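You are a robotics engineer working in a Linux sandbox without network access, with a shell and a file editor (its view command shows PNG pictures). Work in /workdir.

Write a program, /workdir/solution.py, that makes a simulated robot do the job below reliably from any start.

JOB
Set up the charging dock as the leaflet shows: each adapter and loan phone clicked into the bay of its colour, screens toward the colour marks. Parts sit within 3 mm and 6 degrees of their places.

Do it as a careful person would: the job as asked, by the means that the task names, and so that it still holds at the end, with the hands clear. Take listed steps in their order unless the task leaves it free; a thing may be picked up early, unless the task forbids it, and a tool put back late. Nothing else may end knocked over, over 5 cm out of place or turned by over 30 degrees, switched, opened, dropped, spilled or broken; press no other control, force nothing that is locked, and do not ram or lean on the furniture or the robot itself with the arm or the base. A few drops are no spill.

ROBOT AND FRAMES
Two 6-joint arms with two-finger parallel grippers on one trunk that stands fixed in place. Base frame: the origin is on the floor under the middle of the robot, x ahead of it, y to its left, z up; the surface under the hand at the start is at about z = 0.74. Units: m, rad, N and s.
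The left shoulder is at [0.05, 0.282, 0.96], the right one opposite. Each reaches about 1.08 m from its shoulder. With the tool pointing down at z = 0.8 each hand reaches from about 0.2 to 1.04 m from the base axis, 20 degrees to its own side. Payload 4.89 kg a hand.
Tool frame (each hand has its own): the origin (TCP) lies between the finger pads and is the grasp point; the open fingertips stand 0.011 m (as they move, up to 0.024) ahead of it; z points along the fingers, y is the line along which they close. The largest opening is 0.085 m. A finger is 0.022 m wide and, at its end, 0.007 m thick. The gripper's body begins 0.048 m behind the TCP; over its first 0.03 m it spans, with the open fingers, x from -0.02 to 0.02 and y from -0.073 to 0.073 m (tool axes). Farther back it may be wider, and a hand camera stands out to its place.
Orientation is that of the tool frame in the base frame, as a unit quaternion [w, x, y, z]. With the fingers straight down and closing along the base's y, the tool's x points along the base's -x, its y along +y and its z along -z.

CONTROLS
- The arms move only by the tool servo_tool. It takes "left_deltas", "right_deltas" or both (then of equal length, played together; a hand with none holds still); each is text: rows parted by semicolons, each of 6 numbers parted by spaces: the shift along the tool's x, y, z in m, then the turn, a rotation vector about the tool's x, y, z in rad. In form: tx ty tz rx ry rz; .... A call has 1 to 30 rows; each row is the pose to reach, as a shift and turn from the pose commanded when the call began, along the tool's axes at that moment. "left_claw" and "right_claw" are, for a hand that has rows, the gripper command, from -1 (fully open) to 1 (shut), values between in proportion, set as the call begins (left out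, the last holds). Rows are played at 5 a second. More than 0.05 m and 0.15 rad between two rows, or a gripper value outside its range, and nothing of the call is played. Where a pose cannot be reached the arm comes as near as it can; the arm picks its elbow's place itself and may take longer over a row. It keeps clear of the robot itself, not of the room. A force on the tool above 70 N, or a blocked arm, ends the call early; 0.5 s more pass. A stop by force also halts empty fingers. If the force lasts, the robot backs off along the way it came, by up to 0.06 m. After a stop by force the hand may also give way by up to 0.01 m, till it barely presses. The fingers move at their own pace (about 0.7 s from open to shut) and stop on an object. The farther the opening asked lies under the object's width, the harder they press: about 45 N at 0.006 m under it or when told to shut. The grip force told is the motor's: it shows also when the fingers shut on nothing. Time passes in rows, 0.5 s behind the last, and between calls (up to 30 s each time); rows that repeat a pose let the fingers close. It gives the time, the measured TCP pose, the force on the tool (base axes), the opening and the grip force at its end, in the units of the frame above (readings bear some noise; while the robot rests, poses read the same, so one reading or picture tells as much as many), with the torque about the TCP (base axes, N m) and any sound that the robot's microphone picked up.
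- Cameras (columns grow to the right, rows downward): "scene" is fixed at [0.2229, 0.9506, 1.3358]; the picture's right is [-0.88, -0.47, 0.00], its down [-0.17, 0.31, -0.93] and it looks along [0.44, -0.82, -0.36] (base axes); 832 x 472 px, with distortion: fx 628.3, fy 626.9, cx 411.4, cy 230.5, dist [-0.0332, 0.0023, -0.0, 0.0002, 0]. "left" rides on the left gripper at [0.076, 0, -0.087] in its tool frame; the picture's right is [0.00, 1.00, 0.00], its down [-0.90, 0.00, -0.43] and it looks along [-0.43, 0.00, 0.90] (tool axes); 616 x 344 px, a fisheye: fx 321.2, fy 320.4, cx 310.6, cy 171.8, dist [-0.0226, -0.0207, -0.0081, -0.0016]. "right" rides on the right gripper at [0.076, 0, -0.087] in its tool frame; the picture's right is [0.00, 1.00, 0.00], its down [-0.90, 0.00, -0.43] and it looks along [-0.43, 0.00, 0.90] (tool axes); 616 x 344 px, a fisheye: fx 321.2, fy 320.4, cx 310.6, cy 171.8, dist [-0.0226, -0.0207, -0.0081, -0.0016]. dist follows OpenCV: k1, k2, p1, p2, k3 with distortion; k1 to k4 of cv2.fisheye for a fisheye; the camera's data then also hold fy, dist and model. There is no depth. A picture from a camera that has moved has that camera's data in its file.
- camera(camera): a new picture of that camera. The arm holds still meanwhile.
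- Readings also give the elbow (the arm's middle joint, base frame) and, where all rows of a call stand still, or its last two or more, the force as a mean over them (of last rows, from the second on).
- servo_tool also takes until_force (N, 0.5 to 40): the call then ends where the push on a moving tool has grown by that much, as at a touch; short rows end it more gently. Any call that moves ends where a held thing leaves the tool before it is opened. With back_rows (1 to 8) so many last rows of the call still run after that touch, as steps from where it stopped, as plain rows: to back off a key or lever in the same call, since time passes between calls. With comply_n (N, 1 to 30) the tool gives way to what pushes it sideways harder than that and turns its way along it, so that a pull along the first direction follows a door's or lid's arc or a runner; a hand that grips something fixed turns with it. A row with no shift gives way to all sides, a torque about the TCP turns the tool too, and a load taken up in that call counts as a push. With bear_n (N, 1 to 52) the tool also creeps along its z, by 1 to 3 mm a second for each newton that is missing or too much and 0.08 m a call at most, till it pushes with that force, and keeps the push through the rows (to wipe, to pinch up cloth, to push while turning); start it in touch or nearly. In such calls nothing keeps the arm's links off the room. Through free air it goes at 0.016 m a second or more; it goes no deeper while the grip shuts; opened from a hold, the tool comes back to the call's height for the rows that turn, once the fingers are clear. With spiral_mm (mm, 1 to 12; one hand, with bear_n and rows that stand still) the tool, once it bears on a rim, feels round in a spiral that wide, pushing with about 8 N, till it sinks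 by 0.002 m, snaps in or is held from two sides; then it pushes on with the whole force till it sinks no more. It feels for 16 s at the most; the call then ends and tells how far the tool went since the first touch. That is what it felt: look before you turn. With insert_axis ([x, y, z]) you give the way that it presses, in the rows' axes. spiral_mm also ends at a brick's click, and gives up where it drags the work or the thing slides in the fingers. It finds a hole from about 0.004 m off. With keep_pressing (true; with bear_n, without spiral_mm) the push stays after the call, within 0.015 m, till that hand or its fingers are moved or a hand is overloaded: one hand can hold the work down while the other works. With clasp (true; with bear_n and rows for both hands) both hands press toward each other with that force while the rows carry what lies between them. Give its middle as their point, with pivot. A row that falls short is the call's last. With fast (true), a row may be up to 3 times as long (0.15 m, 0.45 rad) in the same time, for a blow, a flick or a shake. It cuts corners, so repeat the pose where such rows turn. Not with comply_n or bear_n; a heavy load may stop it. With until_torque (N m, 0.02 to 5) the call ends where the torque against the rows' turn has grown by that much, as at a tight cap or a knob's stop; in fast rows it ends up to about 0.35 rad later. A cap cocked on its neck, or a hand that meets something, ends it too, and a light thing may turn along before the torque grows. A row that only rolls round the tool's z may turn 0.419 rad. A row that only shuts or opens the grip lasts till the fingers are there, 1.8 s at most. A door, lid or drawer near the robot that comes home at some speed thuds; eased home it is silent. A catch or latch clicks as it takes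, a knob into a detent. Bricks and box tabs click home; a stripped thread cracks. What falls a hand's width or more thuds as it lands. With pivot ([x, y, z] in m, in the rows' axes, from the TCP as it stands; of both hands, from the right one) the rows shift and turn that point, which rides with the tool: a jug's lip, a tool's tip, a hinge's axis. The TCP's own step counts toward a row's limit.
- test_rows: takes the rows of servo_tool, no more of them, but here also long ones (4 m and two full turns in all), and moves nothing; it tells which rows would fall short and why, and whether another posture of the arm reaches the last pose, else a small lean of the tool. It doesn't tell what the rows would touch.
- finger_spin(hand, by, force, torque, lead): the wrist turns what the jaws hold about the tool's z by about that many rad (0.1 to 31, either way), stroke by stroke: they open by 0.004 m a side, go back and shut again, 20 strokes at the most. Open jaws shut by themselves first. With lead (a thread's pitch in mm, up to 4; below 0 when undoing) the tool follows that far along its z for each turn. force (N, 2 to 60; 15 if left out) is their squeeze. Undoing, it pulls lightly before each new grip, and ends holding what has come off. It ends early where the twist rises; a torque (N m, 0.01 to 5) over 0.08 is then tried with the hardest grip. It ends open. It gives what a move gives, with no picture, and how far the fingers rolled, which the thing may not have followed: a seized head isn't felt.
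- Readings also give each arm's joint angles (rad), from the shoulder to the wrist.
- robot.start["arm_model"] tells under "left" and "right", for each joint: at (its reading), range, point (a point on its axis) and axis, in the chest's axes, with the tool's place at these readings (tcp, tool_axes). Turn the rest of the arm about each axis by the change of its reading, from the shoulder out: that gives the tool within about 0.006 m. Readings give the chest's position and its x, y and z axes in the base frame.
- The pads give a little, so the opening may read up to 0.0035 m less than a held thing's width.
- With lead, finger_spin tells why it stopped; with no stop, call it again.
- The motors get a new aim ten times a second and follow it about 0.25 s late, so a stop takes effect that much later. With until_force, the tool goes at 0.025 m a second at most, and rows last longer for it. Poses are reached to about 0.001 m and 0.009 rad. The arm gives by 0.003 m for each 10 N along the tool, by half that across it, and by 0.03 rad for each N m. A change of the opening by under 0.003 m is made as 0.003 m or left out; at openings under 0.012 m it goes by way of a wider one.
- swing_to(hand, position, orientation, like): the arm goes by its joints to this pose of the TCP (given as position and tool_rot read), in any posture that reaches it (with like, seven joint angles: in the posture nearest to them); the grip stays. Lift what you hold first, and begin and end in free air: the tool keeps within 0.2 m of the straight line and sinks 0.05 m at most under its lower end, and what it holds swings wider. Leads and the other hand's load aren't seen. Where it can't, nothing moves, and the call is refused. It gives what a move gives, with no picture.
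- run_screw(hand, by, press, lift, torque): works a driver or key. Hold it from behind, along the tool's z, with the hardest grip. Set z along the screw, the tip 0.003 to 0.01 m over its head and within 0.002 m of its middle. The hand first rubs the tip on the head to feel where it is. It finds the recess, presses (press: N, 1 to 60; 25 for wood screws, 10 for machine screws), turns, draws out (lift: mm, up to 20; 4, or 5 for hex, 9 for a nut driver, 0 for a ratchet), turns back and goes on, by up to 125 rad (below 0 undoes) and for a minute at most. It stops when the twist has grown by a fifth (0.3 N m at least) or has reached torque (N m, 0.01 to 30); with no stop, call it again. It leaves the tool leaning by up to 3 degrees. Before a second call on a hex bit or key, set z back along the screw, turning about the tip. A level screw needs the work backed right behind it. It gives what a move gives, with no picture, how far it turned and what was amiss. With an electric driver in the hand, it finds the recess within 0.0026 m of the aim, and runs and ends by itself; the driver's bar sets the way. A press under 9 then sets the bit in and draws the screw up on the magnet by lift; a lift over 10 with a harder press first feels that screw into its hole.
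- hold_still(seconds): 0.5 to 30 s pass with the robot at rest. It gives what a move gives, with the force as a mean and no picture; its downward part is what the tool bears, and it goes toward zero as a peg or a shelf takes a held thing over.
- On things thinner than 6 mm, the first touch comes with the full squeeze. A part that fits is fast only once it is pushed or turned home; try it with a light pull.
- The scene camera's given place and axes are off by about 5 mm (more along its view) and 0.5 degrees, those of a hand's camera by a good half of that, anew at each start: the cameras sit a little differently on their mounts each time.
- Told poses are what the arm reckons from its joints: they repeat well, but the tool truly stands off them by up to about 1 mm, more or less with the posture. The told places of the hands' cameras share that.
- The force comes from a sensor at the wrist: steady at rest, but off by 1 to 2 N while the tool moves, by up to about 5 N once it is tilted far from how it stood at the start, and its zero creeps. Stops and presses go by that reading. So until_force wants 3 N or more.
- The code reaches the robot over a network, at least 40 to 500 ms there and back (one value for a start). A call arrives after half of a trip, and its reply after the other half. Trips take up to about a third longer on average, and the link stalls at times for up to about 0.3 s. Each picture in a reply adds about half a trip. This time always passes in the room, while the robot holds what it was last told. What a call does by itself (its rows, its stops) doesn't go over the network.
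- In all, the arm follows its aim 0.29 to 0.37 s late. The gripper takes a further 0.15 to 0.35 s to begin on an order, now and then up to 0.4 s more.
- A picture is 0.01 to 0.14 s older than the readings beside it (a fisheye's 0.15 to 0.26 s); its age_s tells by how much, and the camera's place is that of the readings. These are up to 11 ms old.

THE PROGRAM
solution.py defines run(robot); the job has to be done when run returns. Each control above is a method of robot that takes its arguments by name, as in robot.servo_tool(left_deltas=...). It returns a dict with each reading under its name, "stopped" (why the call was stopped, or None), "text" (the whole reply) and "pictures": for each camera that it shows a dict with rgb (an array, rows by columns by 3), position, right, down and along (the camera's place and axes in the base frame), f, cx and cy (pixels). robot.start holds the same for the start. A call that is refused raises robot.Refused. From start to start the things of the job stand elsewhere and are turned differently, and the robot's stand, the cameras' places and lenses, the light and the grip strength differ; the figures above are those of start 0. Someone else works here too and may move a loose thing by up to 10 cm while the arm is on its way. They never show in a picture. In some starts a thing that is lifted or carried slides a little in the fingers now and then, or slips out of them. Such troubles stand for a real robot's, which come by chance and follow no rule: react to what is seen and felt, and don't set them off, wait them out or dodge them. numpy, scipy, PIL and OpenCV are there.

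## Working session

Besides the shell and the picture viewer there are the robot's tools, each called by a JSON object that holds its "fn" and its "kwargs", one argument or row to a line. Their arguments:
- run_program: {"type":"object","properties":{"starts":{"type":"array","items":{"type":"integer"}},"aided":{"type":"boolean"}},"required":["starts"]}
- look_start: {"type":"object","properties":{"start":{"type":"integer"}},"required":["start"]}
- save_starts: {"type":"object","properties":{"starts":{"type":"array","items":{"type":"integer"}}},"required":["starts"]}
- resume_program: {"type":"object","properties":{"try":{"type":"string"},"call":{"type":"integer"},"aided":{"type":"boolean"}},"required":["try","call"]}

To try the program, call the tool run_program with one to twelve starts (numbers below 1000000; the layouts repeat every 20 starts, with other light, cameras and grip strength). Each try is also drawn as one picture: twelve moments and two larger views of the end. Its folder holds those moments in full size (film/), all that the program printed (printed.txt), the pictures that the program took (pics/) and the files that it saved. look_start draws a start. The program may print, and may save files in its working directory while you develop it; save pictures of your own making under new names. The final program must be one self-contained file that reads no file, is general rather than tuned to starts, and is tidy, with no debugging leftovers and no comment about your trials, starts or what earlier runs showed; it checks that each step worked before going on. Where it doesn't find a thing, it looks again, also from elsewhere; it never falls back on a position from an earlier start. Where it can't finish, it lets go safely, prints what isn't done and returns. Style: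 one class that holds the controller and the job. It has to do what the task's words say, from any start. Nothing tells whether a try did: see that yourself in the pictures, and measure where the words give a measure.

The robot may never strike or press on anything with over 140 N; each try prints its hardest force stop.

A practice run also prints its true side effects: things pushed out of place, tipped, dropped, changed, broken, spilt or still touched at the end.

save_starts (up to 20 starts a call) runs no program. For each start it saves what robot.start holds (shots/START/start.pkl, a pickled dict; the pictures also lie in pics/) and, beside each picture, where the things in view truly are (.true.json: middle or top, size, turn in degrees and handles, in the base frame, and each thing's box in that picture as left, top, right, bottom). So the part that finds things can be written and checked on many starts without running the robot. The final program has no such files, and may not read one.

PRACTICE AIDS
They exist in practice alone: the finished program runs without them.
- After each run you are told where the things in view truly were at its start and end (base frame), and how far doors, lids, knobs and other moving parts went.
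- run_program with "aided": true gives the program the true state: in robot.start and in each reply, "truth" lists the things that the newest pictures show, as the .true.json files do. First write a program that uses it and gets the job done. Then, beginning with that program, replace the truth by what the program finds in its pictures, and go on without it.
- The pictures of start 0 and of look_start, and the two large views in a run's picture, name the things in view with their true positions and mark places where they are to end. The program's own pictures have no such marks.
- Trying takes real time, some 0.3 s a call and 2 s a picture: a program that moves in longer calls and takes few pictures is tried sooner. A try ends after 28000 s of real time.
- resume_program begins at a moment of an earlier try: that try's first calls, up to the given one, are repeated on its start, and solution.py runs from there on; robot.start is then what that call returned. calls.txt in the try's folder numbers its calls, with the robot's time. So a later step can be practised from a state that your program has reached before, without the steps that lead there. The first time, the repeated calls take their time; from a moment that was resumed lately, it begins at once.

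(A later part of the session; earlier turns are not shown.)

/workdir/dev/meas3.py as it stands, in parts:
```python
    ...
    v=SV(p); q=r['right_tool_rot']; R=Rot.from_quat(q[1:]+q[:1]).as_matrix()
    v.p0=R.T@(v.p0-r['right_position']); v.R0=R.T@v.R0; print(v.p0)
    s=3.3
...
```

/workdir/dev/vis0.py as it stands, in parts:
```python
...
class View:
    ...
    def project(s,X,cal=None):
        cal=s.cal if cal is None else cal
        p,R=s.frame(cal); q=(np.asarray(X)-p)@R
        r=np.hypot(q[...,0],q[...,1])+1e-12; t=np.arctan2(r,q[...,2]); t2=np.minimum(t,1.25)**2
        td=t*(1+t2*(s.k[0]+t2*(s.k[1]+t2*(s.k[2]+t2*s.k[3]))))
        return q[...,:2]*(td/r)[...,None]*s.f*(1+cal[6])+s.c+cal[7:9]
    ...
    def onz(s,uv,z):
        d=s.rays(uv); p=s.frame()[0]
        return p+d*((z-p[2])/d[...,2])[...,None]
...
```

View /workdir/dev/a.png

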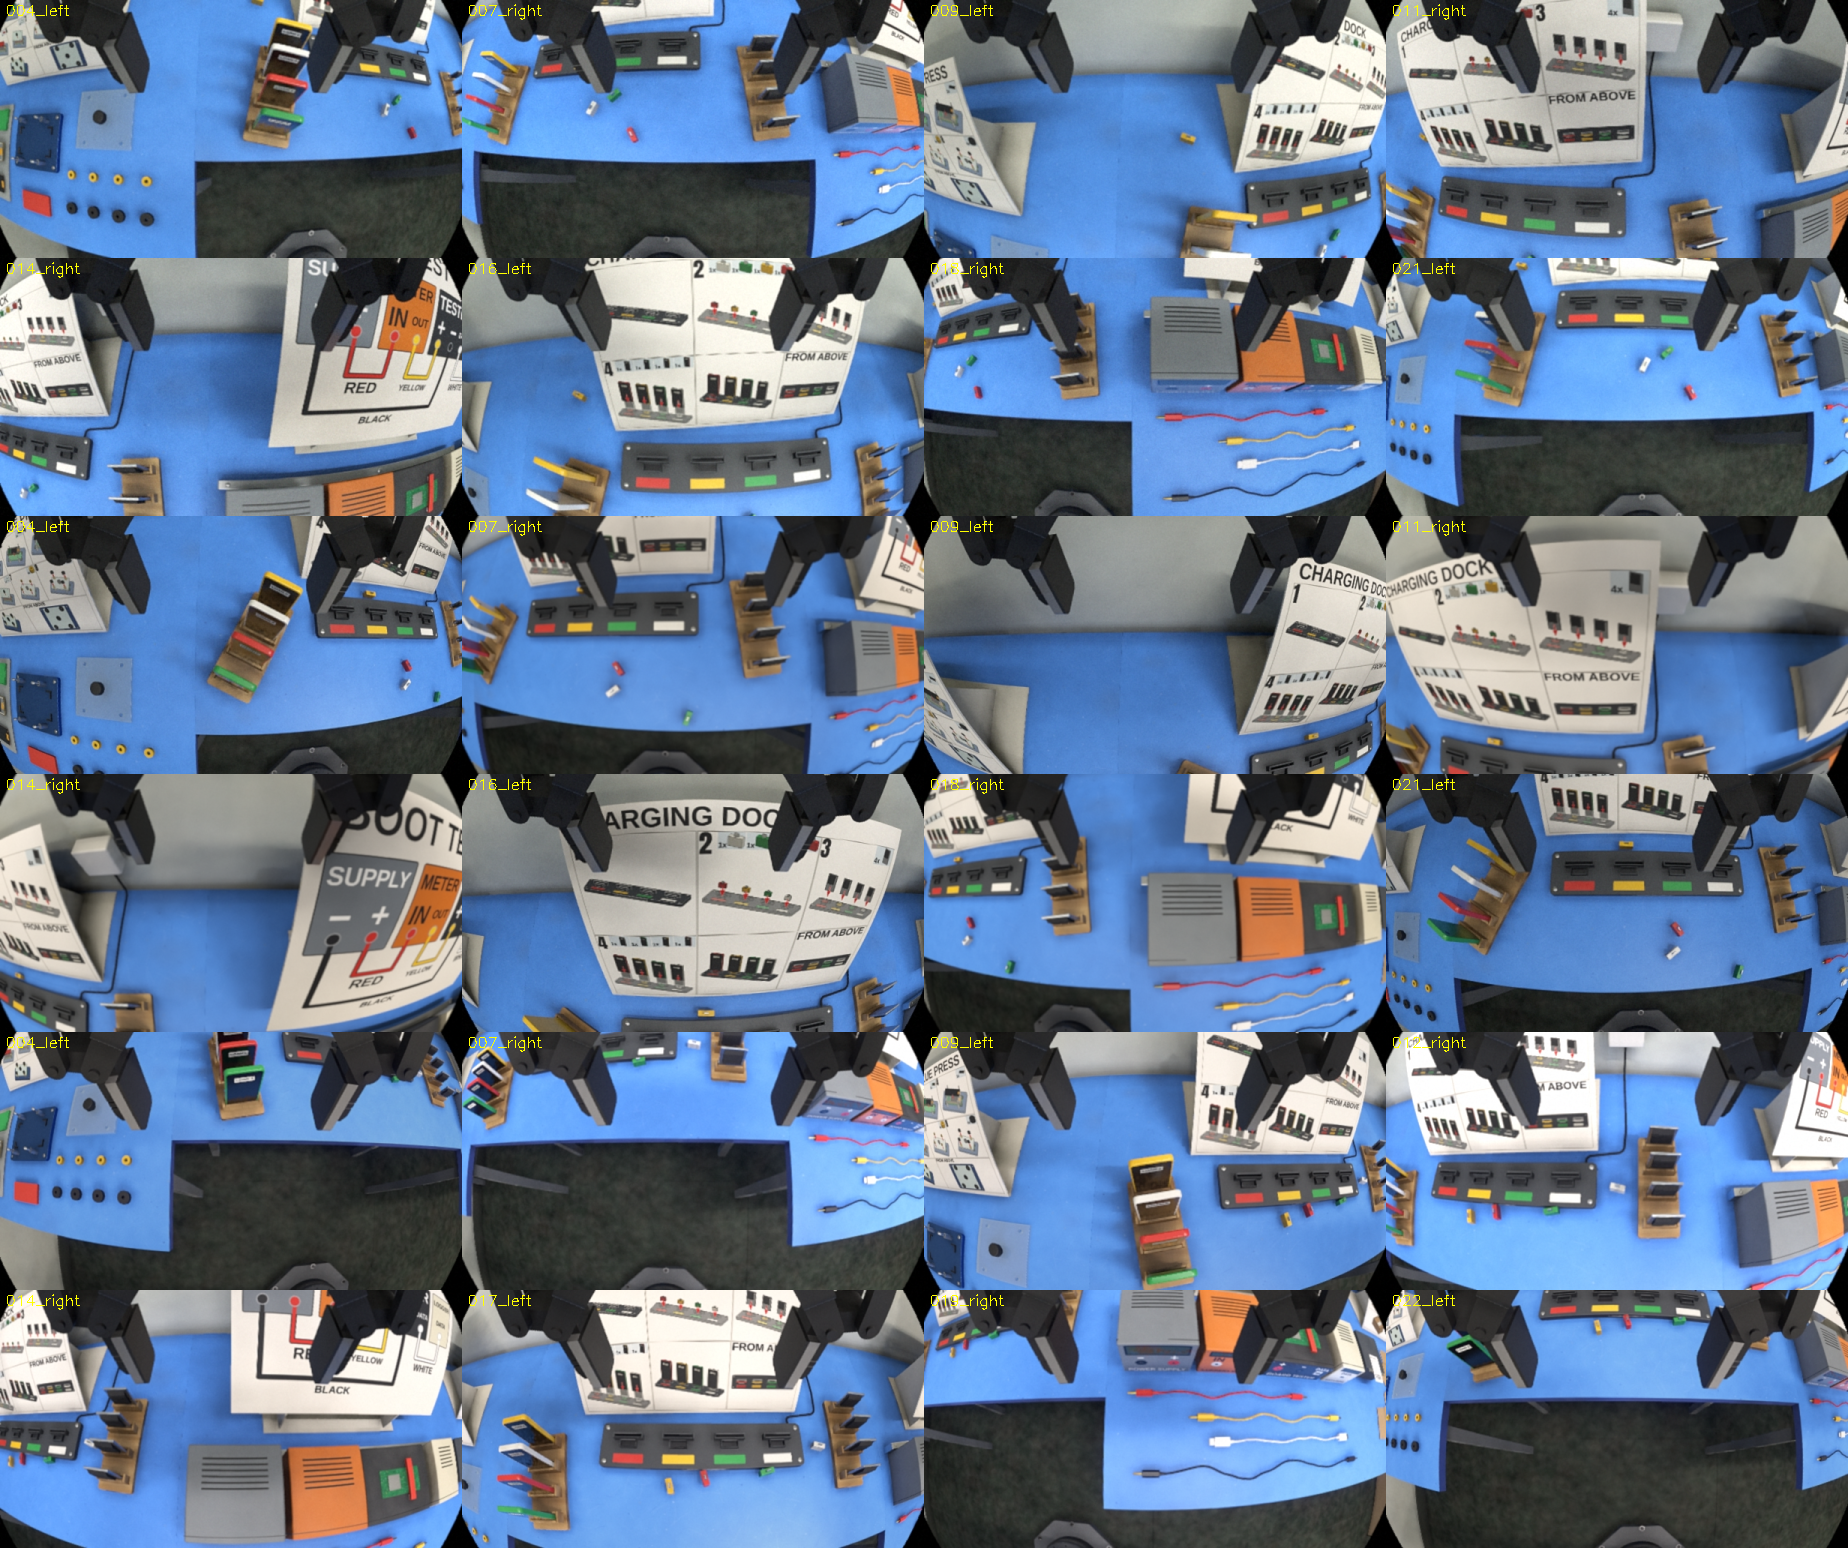

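```bash
cd /workdir; cat > dev/cls.py <<'E'
import sys; sys.path.insert(0,'dev')
from vis0 import *
np.set_printoptions(precision=3,suppress=True,linewidth=170)
def classes(rgb):
    hsv=cv2.cvtColor(cv2.GaussianBlur(rgb.astype(np.float32)/255,(0,0),0.7),cv2.COLOR_RGB2HSV)
    h,s,v=hsv[...,0],hsv[...,1],hsv[...,2]
    table=(h>200)&(h<232)&(s>0.42)&(v>0.2)
    lev=np.median(v[table]) if table.sum()>500 else 0.8
    return dict(table=table&(v>0.45*lev),red=((h>335)|(h<14))&(s>0.45)&(v>0.2),yellow=(h>39)&(h<62)&(s>0.55)&(v>0.3),green=(h>95)&(h<175)&(s>0.38)&(v>0.2),white=(s<0.22)&(v>0.7*lev),wood=(h>20)&(h<=39)&(s>0.3)&(v>0.18)),hsv,lev
col=dict(table=(255,100,0),red=(0,0,255),yellow=(0,255,255),green=(0,200,0),white=(255,255,255),wood=(30,90,150))
ims=[]
for st in range(10):
    log=pickle.load(open(f'runs/008_start{st}/log.pkl','rb'))
    for i,(t,h,p,r) in enumerate(log):
        v=View(p); C,hsv,lev=classes(v.rgb)
        im=np.zeros_like(v.rgb)
        for k in col: im[C[k]]=col[k]
        if i==(0 if st%2 else 1) and st<8: ims+=[v.rgb[::-1,::-1,::-1],im[::-1,::-1]]
        found={}
        for k in('red','yellow','green','white'):
            for c in cv2.findContours(C[k].astype(np.uint8),cv2.RETR_EXTERNAL,cv2.CHAIN_APPROX_NONE)[0]:
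                if len(c)<30: continue
                (x,y),(a,b),ang=cv2.minAreaRect(v.onz(c[:,0],0.754)[:,:2].astype(np.float32))
                if abs(max(a,b)-.054)<.007 and abs(min(a,b)-.016)<.005 and x>0.6: 
                    u=v.project([x,y,.754]).astype(int); found[k]=(np.array([x,y]),hsv[u[1],u[0]])
        if len(found)==4 and i in(1,3,5,7):
            d=found['red'][0]-found['white'][0]
            print(st,i,np.mean([f[0] for f in found.values()],0),'%.1f'%np.degrees(np.arctan2(-d[0],d[1])),*[np.round(f[1],2) for f in found.values()],np.round(np.median(hsv[C['table']],0),2),np.round(np.median(hsv[C['wood']],0),2))
cv2.imwrite('dev/a.png',cv2.resize(np.vstack([np.hstack(ims[i:i+4]) for i in range(0,16,4)]),None,fx=.78,fy=.78,interpolation=cv2.INTER_AREA))
E
python3 dev/cls.py | tr -s ' '
```

```text
0 3 [ 0.78 -0.164] -17.4 [3.66 0.71 0.83] [43.35 0.77 0.96] [126.54 0.54 0.65] [50.18 0.25 0.91] [214.73 0.57 0.98] [31.48 0.45 0.56]
0 5 [ 0.838 -0.046] -0.1 [2.74 0.65 0.88] [47.31 0.71 0.96] [132.11 0.54 0.69] [90.32 0.04 0.93] [214.82 0.62 0.98] [34.26 0.42 0.5 ]
1 3 [0.786 0.1 ] 0.2 [4.77 0.71 1. ] [52.08 0.75 1. ] [124.17 0.5 0.77] [135.42 0. 1. ] [213.8 0.58 0.92] [32.88 0.48 0.64]
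1 5 [0.787 0.099] 0.2 [4.8 0.67 0.8 ] [46.25 0.75 0.91] [126.88 0.49 0.65] [69.29 0.06 0.94] [214.37 0.6 0.8 ] [34.08 0.47 0.45]
1 7 [0.784 0.1 ] 0.3 [4.33 0.72 0.82] [47.7 0.73 0.93] [127.41 0.56 0.68] [62.5 0.05 0.92] [214.06 0.6 0.86] [33.67 0.47 0.41]
2 3 [0.737 0.047] -0.0 [2.56 0.71 0.83] [46.67 0.75 0.93] [131.2 0.52 0.66] [58.85 0.04 0.92] [215.22 0.63 0.81] [32.61 0.43 0.5 ]
2 5 [0.739 0.049] -0.0 [2.97 0.65 0.88] [47.81 0.65 1. ] [131.02 0.46 0.77] [50.08 0.01 1. ] [214.6 0.62 0.83] [33.74 0.42 0.5 ]
3 5 [ 0.691 -0.049] -0.3 [1.2 0.56 0.82] [45.52 0.6 0.92] [131.94 0.44 0.66] [80.22 0.02 0.91] [216.57 0.65 0.77] [32.39 0.39 0.41]
4 3 [ 0.744 -0.049] -0.1 [3.33 0.71 0.67] [44.93 0.75 0.78] [128.93 0.51 0.55] [64.51 0.06 0.82] [215.1 0.62 0.73] [33.39 0.43 0.38]
4 5 [ 0.738 -0.048] 0.2 [1.11 0.6 0.83] [45.01 0.61 0.92] [130.82 0.44 0.65] [30.28 0.02 0.91] [217.46 0.64 0.81] [29.89 0.4 0.35]
5 1 [0.69 0.1 ] 0.1 [3.65 0.72 0.76] [45. 0.8 0.84] [130.1 0.36 0.44] [52.98 0.07 0.78] [215.49 0.6 0.88] [30.62 0.5 0.55]
5 3 [0.69 0.1 ] 0.1 [3.66 0.71 0.8 ] [45.74 0.77 0.92] [129.05 0.51 0.63] [53.73 0.05 0.9 ] [215.93 0.62 0.75] [32.05 0.44 0.5 ]
5 5 [0.691 0.1 ] 0.1 [2.52 0.63 0.81] [49.54 0.61 0.92] [133.24 0.43 0.75] [184.6 0.06 1. ] [215.58 0.65 0.81] [35.86 0.39 0.45]
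6 3 [0.838 0.095] -0.2 [2.18 0.7 0.93] [47.76 0.76 1. ] [131.78 0.54 0.72] [93.08 0. 1. ] [212.64 0.56 1. ] [28.47 0.46 0.66]
6 5 [0.835 0.095] -0.0 [2.49 0.69 0.89] [45.62 0.71 1. ] [129.76 0.5 0.73] [39.17 0.06 1. ] [214.93 0.57 0.91] [29.89 0.45 0.46]
6 7 [0.837 0.094] 0.1 [2.58 0.7 0.91] [46.78 0.7 0.99] [130.45 0.55 0.73] [36.67 0.06 1. ] [214.5 0.57 0.92] [30.79 0.47 0.59]
7 1 [0.639 0.046] -0.1 [3.75 0.72 0.78] [44.13 0.78 0.91] [127.86 0.53 0.61] [43.44 0.09 0.88] [215.07 0.59 0.84] [31.34 0.48 0.47]
7 7 [0.636 0.049] -0.0 [3.35 0.7 0.65] [44.76 0.76 0.79] [130.98 0.52 0.58] [44.28 0.06 0.83] [215.31 0.61 0.77] [32.71 0.46 0.38]
8 3 [ 0.787 -0.056] -0.1 [2.86 0.68 0.88] [45.62 0.72 1. ] [130.24 0.51 0.68] [45.73 0.05 0.97] [215.1 0.59 0.94] [32.18 0.44 0.51]
9 3 [ 0.692 -0.003] 0.1 [3.89 0.69 0.71] [45.86 0.73 0.81] [129.32 0.48 0.6 ] [67.5 0.06 0.84] [215.22 0.63 0.73] [34.15 0.44 0.39]
```

View /workdir/dev/a.png

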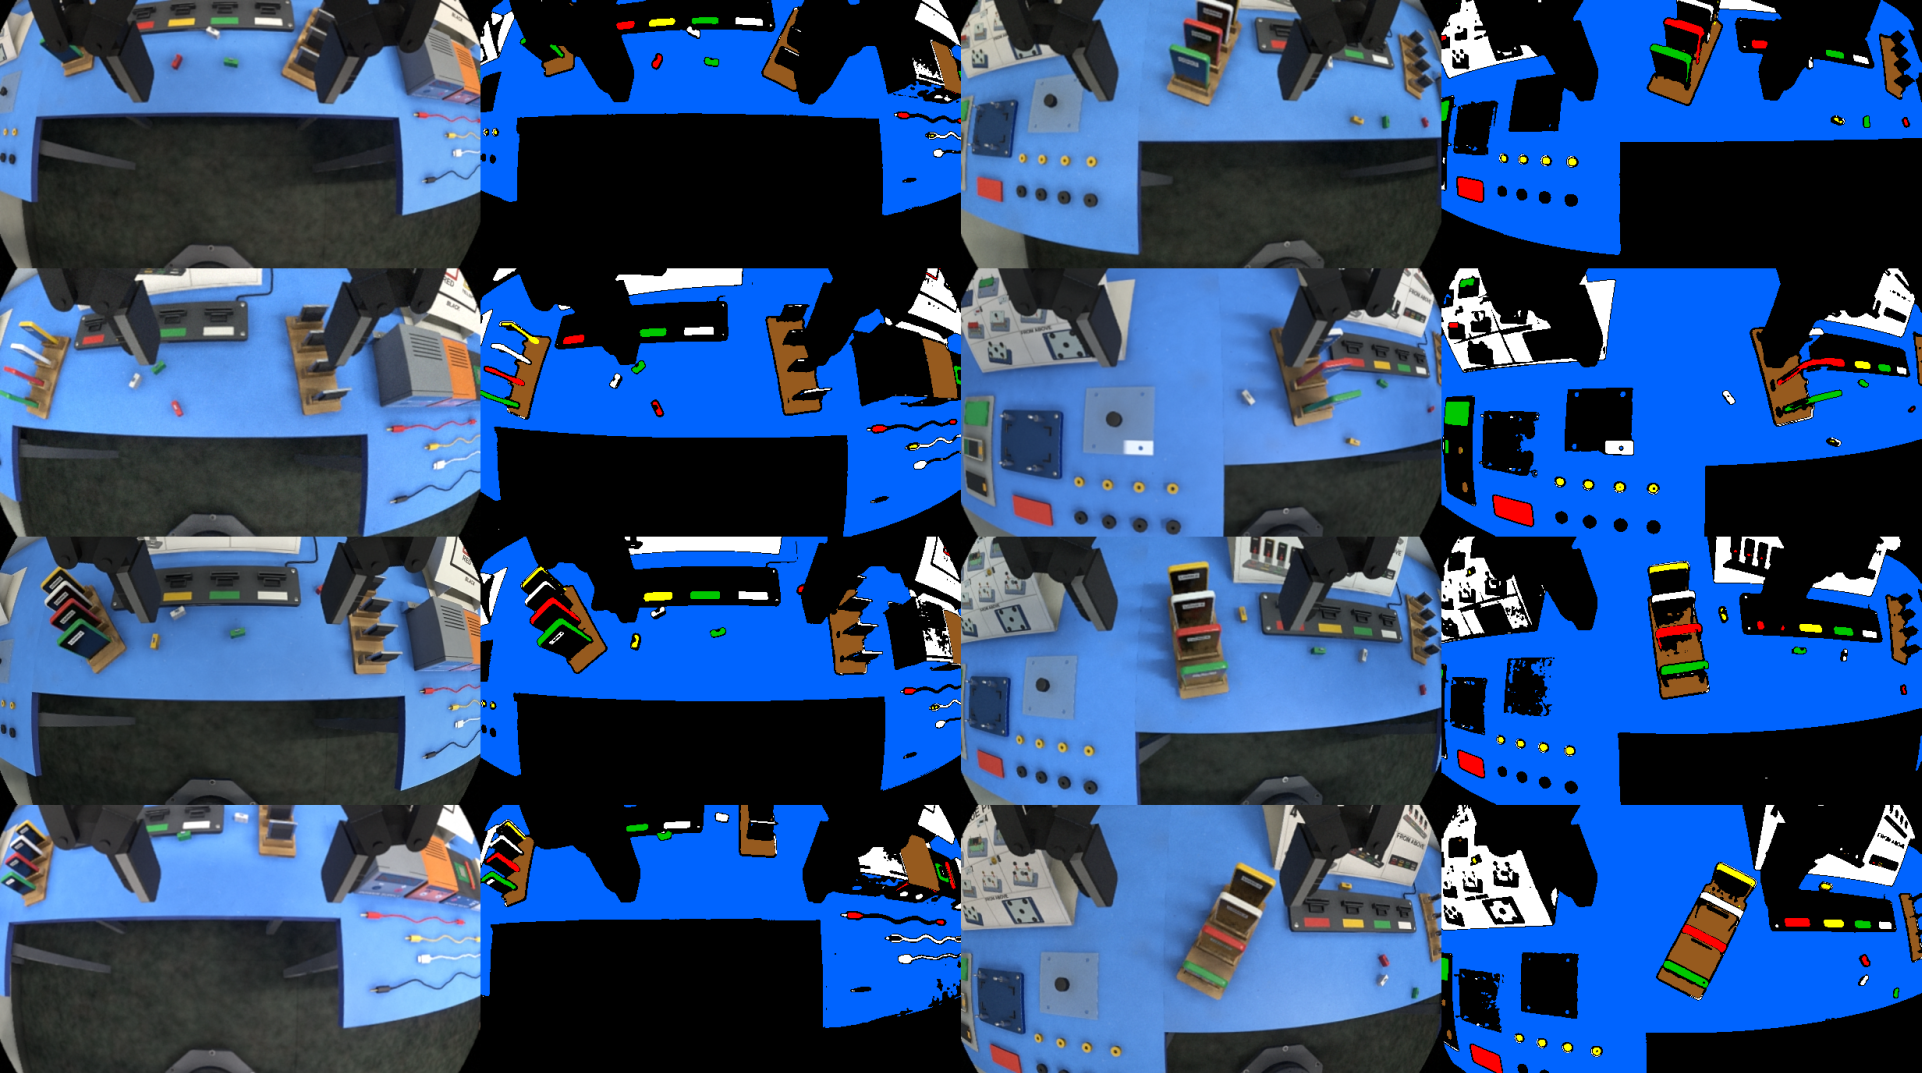

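```bash
cd /workdir; mkdir -p src; cat > src/a_geom.py <<'E'
"""Set up the charging dock in the leaflet's order: adapters, back rests, loan phones.

Poses are 4x4 matrices in the base frame. A part's frame lies in the middle of its
foot, with x toward its back, y along its width and z up. The dock's frame lies on
its top, in the middle of the row of colour marks, with the same axes.
"""
from itertools import product
from types import SimpleNamespace

import cv2
import numpy as np
from numpy.linalg import inv, norm
from scipy.optimize import least_squares
from scipy.spatial.transform import Rotation

MM = 0.001
DEG = np.pi / 180
SIDES = {"left": 1, "right": -1}
DOWN = np.diag([-1.0, 1.0, -1.0, 1.0])

BENCH_Z = 0.74
DOCK_HEIGHT = 0.014
BAY_PITCH = 0.088
HOLDER_FLOOR = 0.012
HOLDER_SLOTS = (-0.072, -0.024, 0.024, 0.072)
LEAFLET_LEAN = 30 * DEG

# The mix of red, green and blue in which each colour stands out against black.
COLOURS = {"red": (1.2, 0.0, -0.2), "yellow": (0.8, 0.6, -0.2),
           "green": (0.0, 1.6, -0.5), "white": (1.0, 0.4, 0.0)}

# seat: the foot's place in its bay; entry: how far over the seat the guide begins;
# hover: how far over the seat the part is clear of all that stands in the bay.
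KINDS = {
    "adapter": SimpleNamespace(size=np.array([10, 26, 17.3]) * MM, seat=(0.0255, 0.0),
                               entry=0.0093, hover=0.030, clicks=True),
    "back rest": SimpleNamespace(size=np.array([4, 48, 76]) * MM, seat=(0.038, 0.0),
                                 entry=0.0133, hover=0.036, clicks=False),
    "phone": SimpleNamespace(size=np.array([9, 58, 124]) * MM, seat=(0.0255, 0.0175),
                             entry=0.0065, hover=0.072, clicks=True),
}


# ---------------------------------------------------------------- geometry

def pose(x=0.0, y=0.0, z=0.0, yaw=0.0, pitch=0.0, roll=0.0):
    result = np.eye(4)
    result[:3, :3] = Rotation.from_euler("ZYX", [yaw, pitch, roll]).as_matrix()
    result[:3, 3] = x, y, z
    return result


def from_vector(vector):
    """Poses from rows of shift and rotation vector."""
    vector = np.asarray(vector, float)
    result = np.tile(np.eye(4), vector.shape[:-1] + (1, 1))
    result[..., :3, :3] = Rotation.from_rotvec(vector[..., 3:]).as_matrix()
    result[..., :3, 3] = vector[..., :3]
    return result


def to_vector(frame):
    return np.r_[frame[:3, 3], Rotation.from_matrix(frame[:3, :3]).as_rotvec()]


def shifted(frame, x=0.0, y=0.0, z=0.0):
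    result = frame.copy()
    result[:3, 3] += x, y, z
    return result


def apply(frame, points):
    return np.asarray(points) @ np.swapaxes(frame[..., :3, :3], -1, -2) + frame[..., None, :3, 3]


def apart(first, second):
    """Distance and angle between two poses."""
    vector = to_vector(inv(first) @ second)
    return norm(vector[:3]), norm(vector[3:])


def span(reach, step):
    return np.arange(-round(reach / step), round(reach / step) + 1) * step


def offsets(x=(0,), y=(0,), z=(0,), roll=(0,), pitch=(0,), yaw=(0,)):
    return from_vector(list(product(x, y, z, roll, pitch, yaw)))


def box(frame, xs, ys, zs):
    """A box from its limits in mm, as the pose of its middle and its half sizes."""
    limits = np.array([xs, ys, zs], float) * MM
    middle = shifted(np.eye(4), *limits.mean(1))
    return frame @ middle, np.abs(limits[:, 1] - limits[:, 0]) / 2


def box_distance(boxes, points):
    """Distance of each point from the nearest box, below zero inside one."""
    nearest = np.full(points.shape[:-1], np.inf)
    for frame, half in boxes:
        out = np.abs((points - frame[:3, 3]) @ frame[:3, :3]) - half
        nearest = np.minimum(nearest, norm(np.maximum(out, 0), axis=-1) + np.minimum(out.max(-1), 0))
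    return nearest


def hidden(boxes, eye, points, grow=-0.2 * MM):
    """Whether a box lies on the line of sight to each point."""
    result = np.zeros(len(points), bool)
    for frame, half in boxes:
        start = (eye - frame[:3, 3]) @ frame[:3, :3]
        way = (points - eye) @ frame[:3, :3] + 1e-12
        low, high = (-half - grow - start) / way, (half + grow - start) / way
        enter, leave = np.minimum(low, high).max(1), np.maximum(low, high).min(1)
        result |= (enter < leave) & (enter < 1) & (leave > 0)
    return result


# ---------------------------------------------------------------- shapes

def part_boxes(kind, frame):
    depth, width, height = KINDS[kind].size / MM
    boxes = [box(frame, (-depth / 2, depth / 2), (-width / 2, width / 2), (0, height))]
    if kind == "adapter":
        boxes.append(box(frame, (-1.3, 1.3), (-4.2, 4.2), (height, 24)))
    if kind == "back rest":
        boxes.append(box(frame, (-7, -2), (-18, 18), (34, 66)))
    return boxes


def holder_boxes(frame):
    return [box(frame, (-95, 95), (-41, 41), (-12, 0)), box(frame, (-82, 82), (-34, 34), (0, 22))]


def dock_boxes(dock):
    boxes = [box(dock, (-15, 69), (-186, 186), (-14, 0))]
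    for y in (np.arange(4) - 1.5) * BAY_PITCH / MM:
        boxes += [box(dock, (18.2, 32.8), (y - 15.3, y + 15.3), (0, 9)),
                  box(dock, (33.4, 42.6), (y - 26.6, y + 26.6), (0, 13))]
    return boxes


def room_boxes(dock):
    """The bench, the wall and the two neighbouring work places with their cards."""
    return [box(dock, (-180, 400), (-1000, 1000), (-60, -14)),
            box(dock, (285, 400), (-1000, 1000), (-14, 1000)),
            box(dock, (-360, 400), (400, 1000), (-60, -14)),
            box(dock, (-360, 400), (-1000, -400), (-60, -14)),
            box(dock, (-360, 400), (470, 1000), (-14, 40)),
            box(dock, (-142, 20), (-1000, -440), (-14, 100)),
            box(dock, (10, 400), (-1000, -450), (-14, 400)),
            box(dock, (30, 400), (530, 1000), (-14, 300))]


def tip_length(gap):
    """How far the fingertips stand ahead of the TCP at this opening."""
    return 0.011 + 0.94 * (np.sqrt(0.05715 ** 2 - (gap / 2 - 0.0049) ** 2) - 0.043)


def finger_boxes(tool, gap):
    half, tip = gap / 2 / MM, tip_length(gap) / MM
    boxes = [box(tool, (-21, 21), (-80, 80), (-100, -46))]
    for side in (1, -1):
        boxes += [box(tool, (-12, 12), (side * (half - 0.5), side * (half + 15)), (tip - 40, tip + 1)),
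                  box(tool, (-21, 21), (side * (half - 2), side * (half + 38)), (-50, tip - 35))]
    return boxes


def hand_spheres(gap):
    """Rows of x, y, z and radius that cover the gripper and its camera, in the tool frame."""
    half, tip = gap / 2 / MM, tip_length(gap) / MM
    rows = [(0, 0, -105, 46), (0, 0, -135, 46), (0, 0, -170, 48), (82, 0, -100, 28), (55, 0, -112, 16)]
    for side in (1, -1):
        rows += [(x, side * (half + y), tip, 0) for x in (-11, -5.5, 0, 5.5, 11) for y in (0.5, 7)]
        rows += [(x, side * (half + 7), tip - z, 6.5) for x in (-5, 5) for z in (10, 18, 26, 34)]
        rows += [(x, side * (half + 9), tip - 46, 10) for x in (-11, 11)]
        rows += [(0, side * y, z, 13) for y, z in np.linspace((half + 23, tip - 48), (61, -80), 5)]
        rows.append((0, side * 28, -70, 24))
    return np.array(rows) * MM


def part_spheres(kind):
    depth, width, height = KINDS[kind].size
    return np.array([(x, y, z, 0) for x in (-depth / 2, depth / 2)
                     for y in np.linspace(-width / 2, width / 2, 4) for z in np.linspace(0, height, 7)])


def edge(start, end, mix=(0, 0, 0), step=3.0):
    """Rows of point, direction and colour mix along an edge given in mm.

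    With a mix, the picture must be brighter in it on the edge's left side.
    """
    start, end = np.array(start, float), np.array(end, float)
    length = norm(end - start)
    way = (end - start) / length
    along = np.linspace(1.8, length - 1.8, max(2, round(length / step)))
    return np.array([np.r_[(start + way * a) * MM, way, mix] for a in along])


def outline(corners, mix=(0, 0, 0), step=3.0):
    return np.vstack([edge(a, b, mix, step) for a, b in zip(corners, corners[1:] + corners[:1])])


def mark_edges(bays):
    return np.vstack([outline([(-8, y / MM - 27, 0), (8, y / MM - 27, 0), (8, y / MM + 27, 0),
                               (-8, y / MM + 27, 0)], COLOURS[colour], 4) for colour, y in bays.items()])


def part_edges(kind, colour):
    if kind == "phone":
        case = -np.array(COLOURS[colour])
        return np.vstack([
            outline([(-4.5, 15, 96), (-4.5, -15, 96), (-4.5, -15, 108), (-4.5, 15, 108)], COLOURS["white"]),
            edge((-4.5, 20, 4), (-4.5, -20, 4), case), edge((-4.5, -26.5, 10), (-4.5, -26.5, 114), case, 5),
            edge((-4.5, -20, 120), (-4.5, 20, 120), case), edge((-4.5, 26.5, 114), (-4.5, 26.5, 10), case, 5)])
    x, y, z = KINDS[kind].size / MM / (2, 2, 1)
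    corners = [(-x, -y), (x, -y), (x, y), (-x, y)]
    step = 2 if kind == "adapter" else 4
    edges = [outline([(*c, level) for c in corners], step=step) for level in (0, z)]
    edges += [edge((*c, 0), (*c, z), step=2 * step) for c in corners]
    if kind == "back rest":
        dark = (-0.6, -0.6, -0.6)
        edges += [edge((-7, 18, 34), (-7, -18, 34), dark, 4), edge((-7, -18, 34), (-7, -18, 66), dark, 4),
                  edge((-2, -18, 74), (-2, 18, 74), step=4), edge((-7, 18, 66), (-7, 18, 34), dark, 4)]
    return np.vstack(edges)


E
cat > src/b_vis.py <<'E'
# ---------------------------------------------------------------- vision

def make_view(picture, hand, tool, gap, mount):
    """A hand camera's picture with its pose, its colour masks and its gradients."""
    told = np.eye(4)
    u, _, vt = np.linalg.svd(np.array([picture[k] for k in ("right", "down", "along")], float).T)
    told[:3, :3], told[:3, 3] = u @ vt, picture["position"]
    image = np.asarray(picture["rgb"], np.float32)
    smooth = cv2.GaussianBlur(image, (0, 0), 0.8)
    hue, sat, val = cv2.split(cv2.cvtColor(smooth / 255, cv2.COLOR_RGB2HSV))
    blue = (hue > 200) & (hue < 232) & (sat > 0.42) & (val > 0.2)
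    light = np.median(val[blue]) if blue.sum() > 500 else 0.8
    masks = {"bench": blue & (val > 0.5 * light),
             "red": ((hue > 325) | (hue < 14)) & (sat > 0.4) & (val > 0.2),
             "yellow": (hue > 38) & (hue < 68) & (sat > 0.35) & (val > 0.3),
             "green": (hue > 95) & (hue < 180) & (sat > 0.33) & (val > 0.2),
             "white": (sat < 0.25) & (val > 0.68 * light),
             "wood": (hue > 18) & (hue < 40) & (sat > 0.28) & (val > 0.18)}
    slopes = np.stack([cv2.Sobel(smooth, -1, *order, scale=1 / 8) for order in ((1, 0), (0, 1))], -1)
    return SimpleNamespace(hand=hand, tool=tool, told=told, frame=told @ mount, image=image, masks=masks,
                           slopes=slopes, fingers=finger_boxes(tool, gap), lens=np.array(picture["dist"]),
                           focal=np.array([picture["f"], picture["fy"]]),
                           centre=np.array([picture["cx"], picture["cy"]]))


def lens_scale(view, angle):
    return np.polyval(np.r_[view.lens[::-1], 1], np.minimum(angle, 1.2) ** 2)


def project(view, points):
    local = (points - view.frame[:3, 3]) @ view.frame[:3, :3]
    radius = np.hypot(local[..., 0], local[..., 1]) + 1e-12
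    angle = np.arctan2(radius, local[..., 2])
    return local[..., :2] * (angle * lens_scale(view, angle) / radius)[..., None] * view.focal + view.centre


def on_level(view, pixels, z):
    """Where the pixels' lines of sight meet the level z."""
    flat = (np.asarray(pixels, float) - view.centre) / view.focal
    angle = radius = norm(flat, axis=-1, keepdims=True) + 1e-12
    for _ in range(10):
        angle = radius / lens_scale(view, angle)
    rays = np.concatenate([flat * np.sin(angle) / radius, np.cos(angle)], -1) @ view.frame[:3, :3].T
    return view.frame[:3, 3] + rays * (z - view.frame[2, 3]) / np.minimum(rays[..., 2:], -0.01)


def in_picture(view, pixels):
    size = np.array(view.image.shape[1::-1])
    return ((pixels > 5) & (pixels < size - 6)).all(-1) & (norm(pixels - view.centre, axis=-1) < 0.49 * size[0])


def in_sight(view, points, boxes=()):
    free = ~hidden(view.fingers + list(boxes), view.frame[:3, 3], points)
    return free & in_picture(view, project(view, points))


def lookup(array, pixels):
    index = np.clip(np.rint(pixels).astype(int), 0, np.array(array.shape[1::-1]) - 1)
    return array[index[..., 1], index[..., 0]]


def blobs(view, colour, z):
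    """Middle, length and width of each patch of a colour, taken to lie at the level z."""
    mask = cv2.morphologyEx(view.masks[colour].astype(np.uint8), cv2.MORPH_OPEN, np.ones((2, 2), np.uint8))
    for contour in cv2.findContours(mask, cv2.RETR_LIST, cv2.CHAIN_APPROX_NONE)[0]:
        if len(contour) >= 12:
            middle, sides, _ = cv2.minAreaRect(on_level(view, contour[:, 0] - 1, z)[:, :2].astype(np.float32))
            yield np.r_[middle, z], max(sides), min(sides)


def edge_pixels(view, frames, edges):
    """Where edges fall in the picture, and the unit normals toward their left side."""
    pixels = project(view, apply(frames, edges[:, :3]))
    way = project(view, apply(frames, edges[:, :3] + 1e-4 * edges[:, 3:6])) - pixels
    way /= norm(way, axis=-1, keepdims=True) + 1e-12
    return pixels, way[..., ::-1] * (1, -1)


def contrast(change, mix):
    return np.where(mix.any(-1), np.maximum((change * mix).sum(-1), 0), norm(change, axis=-1))


def edge_scores(views, frames, edges, boxes):
    """How well the edges lie on edges in the pictures, for each of some neighbouring poses."""
    total, count = np.zeros(len(frames)), 0
    for view in views:
        shown = edges[in_sight(view, apply(frames[len(frames) // 2], edges[:, :3]), boxes)]
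        pixels, normals = edge_pixels(view, frames, shown)
        slopes = lookup(view.slopes, pixels)
        across = contrast(np.einsum("...ck,...k->...c", slopes, normals), shown[:, 6:])
        along = norm(np.einsum("...ck,...k->...c", slopes, normals[..., ::-1] * (1, -1)), axis=-1)
        total += (across / (across + 2 * along + 12)).sum(-1)
        count += len(shown)
    return total / max(count, 10)


def find_edges(view, frame, edges, reach):
    """The nearest strong step across each edge: its pixel, its normal and its strength."""
    pixels, normals = edge_pixels(view, frame, edges)
    steps = span(reach + 2.5, 0.25)
    line = pixels[:, None] + normals[:, None] * steps[:, None]
    way = normals[:, None, ::-1] * (1, -1)
    profile = np.mean([cv2.remap(view.image, (line + k * way).astype(np.float32), None, cv2.INTER_LINEAR)
                       for k in range(-2, 3)], 0)
    strength, steps = contrast(profile[:, 4:] - profile[:, :-4], edges[:, None, 6:]), steps[2:-2]
    peaks = (strength >= np.roll(strength, 1, 1)) & (strength >= np.roll(strength, -1, 1)) & (abs(steps) <= reach)
    best = np.argmax(strength * peaks * np.exp(-(steps / reach) ** 2), 1)
    peak = (strength * peaks)[np.arange(len(best)), best]
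    weight = np.maximum(strength - 0.6 * peak[:, None], 0) * (abs(steps - steps[best, None]) <= 1.5)
    shift = (weight * steps).sum(1) / (weight.sum(1) + 1e-9)
    return pixels + normals * shift[:, None], normals, peak


def fit_edges(views, frame, edges, boxes, slack, prior=None, reaches=(3, 2, 1.5)):
    """Draw a pose onto the pictures' edges, within a slack about the prior pose.

    Returns the pose and the share of the edges in sight that were found.
    """
    prior = frame if prior is None else prior
    slack = np.asarray(slack) * np.repeat([MM, DEG], 3)
    shown = [(view, edges[in_sight(view, apply(frame, edges[:, :3]), boxes)]) for view in views]
    shown = [(view, some) for view, some in shown if len(some)]
    if sum(len(some) for _, some in shown) < 15:
        return frame, 0.0

    def misses(change):
        trial = prior @ from_vector(change * slack)
        return np.concatenate([((project(view, apply(trial, some[:, :3])) - pixels) * normals).sum(1)
                               for (view, some), (pixels, normals, _) in zip(shown, found)])

    change = to_vector(inv(prior) @ frame) / slack
    for reach in reaches:
        found = [find_edges(view, prior @ from_vector(change * slack), some, reach) for view, some in shown]
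        strength = np.concatenate([peak for _, _, peak in found])
        miss = misses(change)
        slope = np.array([(misses(change + 0.01 * axis) - miss) / 0.01 for axis in np.eye(6)]).T
        for _ in range(6):
            weight = np.clip((strength - 3) / 12, 0, 1) / (1 + (3 * miss / reach) ** 2)
            step = -np.linalg.solve(slope.T * weight @ slope + np.eye(6), slope.T @ (weight * miss) + change)
            change, miss = change + step, miss + slope @ step
    return prior @ from_vector(change * slack), float(np.mean((abs(miss) < 0.9) & (strength > 5)))


def find_dock(view):
    """The dock's pose and each colour's place along it, from four marks in an even row."""
    marks = [[middle for middle, length, width in blobs(view, colour, BENCH_Z + DOCK_HEIGHT)
              if abs(length - 0.053) < 0.008 and abs(width - 0.015) < 0.006] for colour in COLOURS]
    for row in map(np.array, product(*marks)):
        places = (np.argsort(np.argsort(row[:, 1])) - 1.5) * BAY_PITCH
        way = places @ row / norm(places @ row)
        if norm(row - row.mean(0) - np.outer(places, way), axis=1).max() < 0.008:
            return pose(*row.mean(0), yaw=np.arctan2(-way[0], way[1])), dict(zip(COLOURS, places))
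    return None


def fit_mount(views, dock, edges):
    """How a camera truly sits on its hand, and the dock's pose, from several views of the marks."""
    slack = np.r_[4 * MM, 4 * MM, 6 * MM, [0.5 * DEG] * 3, 0.02, 0.02, 0.3 * MM, 0.1 * DEG, 0.1 * DEG, 0.1]

    def place(change):
        for view in views:
            view.frame = view.told @ from_vector(change[:6] * slack[:6])
        return dock @ from_vector(change[6:12] * slack[6:])

    def misses(change):
        points = apply(place(change), edges[:, :3])
        return np.concatenate([((project(view, points) - pixels) * normals).sum(1)[good] + change[12]
                               for view, pixels, normals, good in found] + [change])

    change = np.zeros(13)
    for reach in (12, 8, 4, 2):
        frame, found = place(change), []
        for view in views:
            pixels, normals, peak = find_edges(view, frame, edges, reach)
            found.append((view, pixels, normals, (peak > 12) & in_sight(view, apply(frame, edges[:, :3]))))
        change = least_squares(misses, change, loss="soft_l1", f_scale=0.5).x
    return from_vector(change[:6] * slack[:6]), place(change), np.median(abs(misses(change)))


def find_footprints(views, dock, z, colour, inside, yaws, count):
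    """Poses at the level z where a patch of this colour and shape is ringed by bare bench.

    inside is a picture of the shape, 2 mm a cell: 1 in it, -1 on bare bench, 0 where either may be.
    """
    xs, ys = np.arange(-0.30, 0.40, 0.002), span(0.6, 0.002)
    cells = apply(dock, np.stack(np.meshgrid(xs, ys, [z - dock[2, 3]], indexing="ij"), -1).reshape(-1, 3))
    seen, bare, coloured = np.zeros((3, len(cells)))
    for view in views:
        pixels, shown = project(view, cells), in_sight(view, cells)
        seen += shown
        bare += shown & lookup(view.masks["bench"], pixels)
        coloured += shown & lookup(view.masks[colour], pixels)
    evidence = np.where(bare > 0.2 * seen, -1, coloured > 0.2 * seen).astype(np.float32).reshape(len(xs), -1)
    middle = (np.array(inside.shape[::-1]) - 1) / 2
    scores = np.array([cv2.filter2D(evidence, -1, cv2.warpAffine(
        inside, cv2.getRotationMatrix2D(tuple(middle), yaw / DEG, 1), inside.shape[::-1]),
        borderType=cv2.BORDER_CONSTANT) for yaw in yaws]) / abs(inside).sum()
    scores[:, :, abs(ys) > 0.46] = 0
    frames = []
    while len(frames) < count and scores.max() > 0.45:
        k, i, j = np.unravel_index(scores.argmax(), scores.shape)
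        frames.append(dock @ pose(xs[i], ys[j], z - dock[2, 3], yaws[k]))
        scores[:, np.hypot(xs[:, None] - xs[i], ys - ys[j]) < 0.12] = 0
    return frames


def find_holders(views, dock):
    x, y = np.abs(np.meshgrid(span(120, 2), span(120, 2), indexing="ij"))
    inside = 2.0 * ((x < 95) & (y < 39)) - ((x < 107) & (y < 51))
    inside[(abs(y - 39) < 2) & (x < 95)] = 0
    return find_footprints(views, dock, BENCH_Z + HOLDER_FLOOR, "wood", inside.astype(np.float32),
                           span(88, 2) * DEG, 2)


def find_leaflet(views, dock):
    """The middle of the leaflet's lower edge."""
    x, y = np.meshgrid(span(80, 2), span(240, 2), indexing="ij")
    inside = 2.0 * ((x > 0) & (x < 24) & (abs(y) < 210)) - ((x > -14) & (x < 24) & (abs(y) < 234))
    return find_footprints(views, dock, BENCH_Z, "white", inside.astype(np.float32), span(14, 1) * DEG, 1)


E
cat > dev/t1.py <<'E'
import pickle,time,json
exec(open('src/a_geom.py').read()+open('src/b_vis.py').read())
np.set_printoptions(precision=3,suppress=True,linewidth=170)
def tool(r,h):
    q=r[h+'_tool_rot']; T=np.eye(4); T[:3,:3]=Rotation.from_quat(q[1:]+q[:1]).as_matrix(); T[:3,3]=r[h+'_position']; return T
def yaw(T): return np.degrees(np.arctan2(T[1,0],T[0,0]))
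def drawbox(im,v,b,s=1,col=(0,255,255)):
    c=np.array(list(product((-1,1),repeat=3)))
    for i in range(8):
        for j in range(i):
            if abs(c[i]-c[j]).sum()==2:
                P=project(v,apply(b[0],np.linspace(c[i],c[j],60)*b[1])); ok=in_picture(v,P)
                for k in range(59):
                    if ok[k] and ok[k+1]: cv2.line(im,tuple(((P[k]+.5)*s).astype(int)),tuple(((P[k+1]+.5)*s).astype(int)),col)
if __name__=='__main__':
  ims=[]
  for st in range(10):
    log=pickle.load(open(f'runs/008_start{st}/log.pkl','rb'))
    V=[make_view(p,h,tool(r,h),r[h+'_finger_gap'],np.eye(4)) for t,h,p,r in log]
    D=[find_dock(v) for v in V]; dock,bays=[d for d in D if d][-1]
    t0=time.time(); s=''
    for h in SIDES:
        m,d,e=fit_mount([v for v in V if v.hand==h],dock,mark_edges(bays)); s+=f' {d[:3,3]} {e:.2f}'
    dock=d; t1=time.time()
    H=find_holders(V,dock); L=find_leaflet(V,dock)
    print(st,sum(d is not None for d in D),s,[(f[:2,3],round(yaw(f)-90)) for f in H],[(f[:2,3]-dock[:2,3],round(yaw(f))) for f in L],'%.1f %.1f'%(t1-t0,time.time()-t1))
    if st in(2,6):
        for v in [V[i] for i in (1,2,3,4,5,7)]:
            im=v.image.astype(np.uint8)[...,::-1].copy()
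            for b in dock_boxes(dock)[:1]+sum([holder_boxes(f) for f in H],[])+[box(L[0]@pose(pitch=LEAFLET_LEAN),(0,4),(-210,210),(0,305))]: drawbox(im,v,b)
            for b in room_boxes(dock): drawbox(im,v,b,col=(0,0,255))
            for b in v.fingers: drawbox(im,v,b,col=(0,255,0))
            ims.append(im[::-1,::-1])
  cv2.imwrite('dev/a.png',np.vstack([np.hstack(ims[i:i+3]) for i in range(0,12,3)]))
E
python3 dev/t1.py | sed 's/array//g'
```

```text
0 3  [ 0.838 -0.049  0.754] 0.09 [ 0.836 -0.048  0.754] 0.13 [(([ 0.788, -0.273]), -116), (([0.837, 0.242]), -82)] [(([0.11 , 0.008]), 0)] 0.2 3.7
1 3  [0.785 0.099 0.754] 0.13 [0.788 0.098 0.754] 0.11 [(([ 0.798, -0.182]), -106), (([0.761, 0.384]), -112)] [(([0.1  , 0.012]), 2)] 0.2 3.7
2 3  [0.738 0.049 0.754] 0.09 [0.738 0.047 0.754] 0.09 [(([ 0.682, -0.257]), -82), (([0.67 , 0.315]), -102)] [(([ 0.102, -0.   ]), 4)] 0.2 3.5
3 2  [ 0.688 -0.051  0.754] 0.08 [ 0.687 -0.054  0.754] 0.11 [(([ 0.739, -0.366]), -110), (([0.661, 0.206]), -80)] [(([0.106, 0.014]), 1)] 0.2 3.6
4 3  [ 0.735 -0.053  0.754] 0.09 [ 0.742 -0.05   0.754] 0.10 [(([ 0.689, -0.368]), -90), (([0.69 , 0.176]), -52)] [(([0.114, 0.014]), -1)] 0.2 3.6
5 3  [0.689 0.1   0.754] 0.07 [0.692 0.099 0.754] 0.07 [(([ 0.72 , -0.181]), -104), (([0.656, 0.403]), -82)] [(([0.098, 0.024]), 3)] 0.2 3.4
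6 4  [0.836 0.096 0.754] 0.11 [0.838 0.098 0.754] 0.09 [(([ 0.862, -0.196]), -92), (([0.784, 0.39 ]), -80)] [(([0.092, 0.024]), 1)] 0.2 3.5
7 3  [0.635 0.049 0.754] 0.16 [0.64  0.05  0.754] 0.10 [(([ 0.64 , -0.242]), -84), (([0.607, 0.356]), -118)] [(([ 0.106, -0.004]), 1)] 0.2 3.3
8 4  [ 0.793 -0.051  0.754] 0.11 [ 0.784 -0.051  0.754] 0.11 [(([0.742, 0.261]), -70), (([ 0.838, -0.353]), -86)] [(([ 0.11 , -0.012]), 4)] 0.2 3.5
9 5  [ 0.689 -0.001  0.754] 0.10 [ 0.69  -0.001  0.754] 0.08 [(([ 0.733, -0.329]), -86), (([0.752, 0.281]), -92)] [(([0.106, 0.006]), 0)] 0.2 3.6
```

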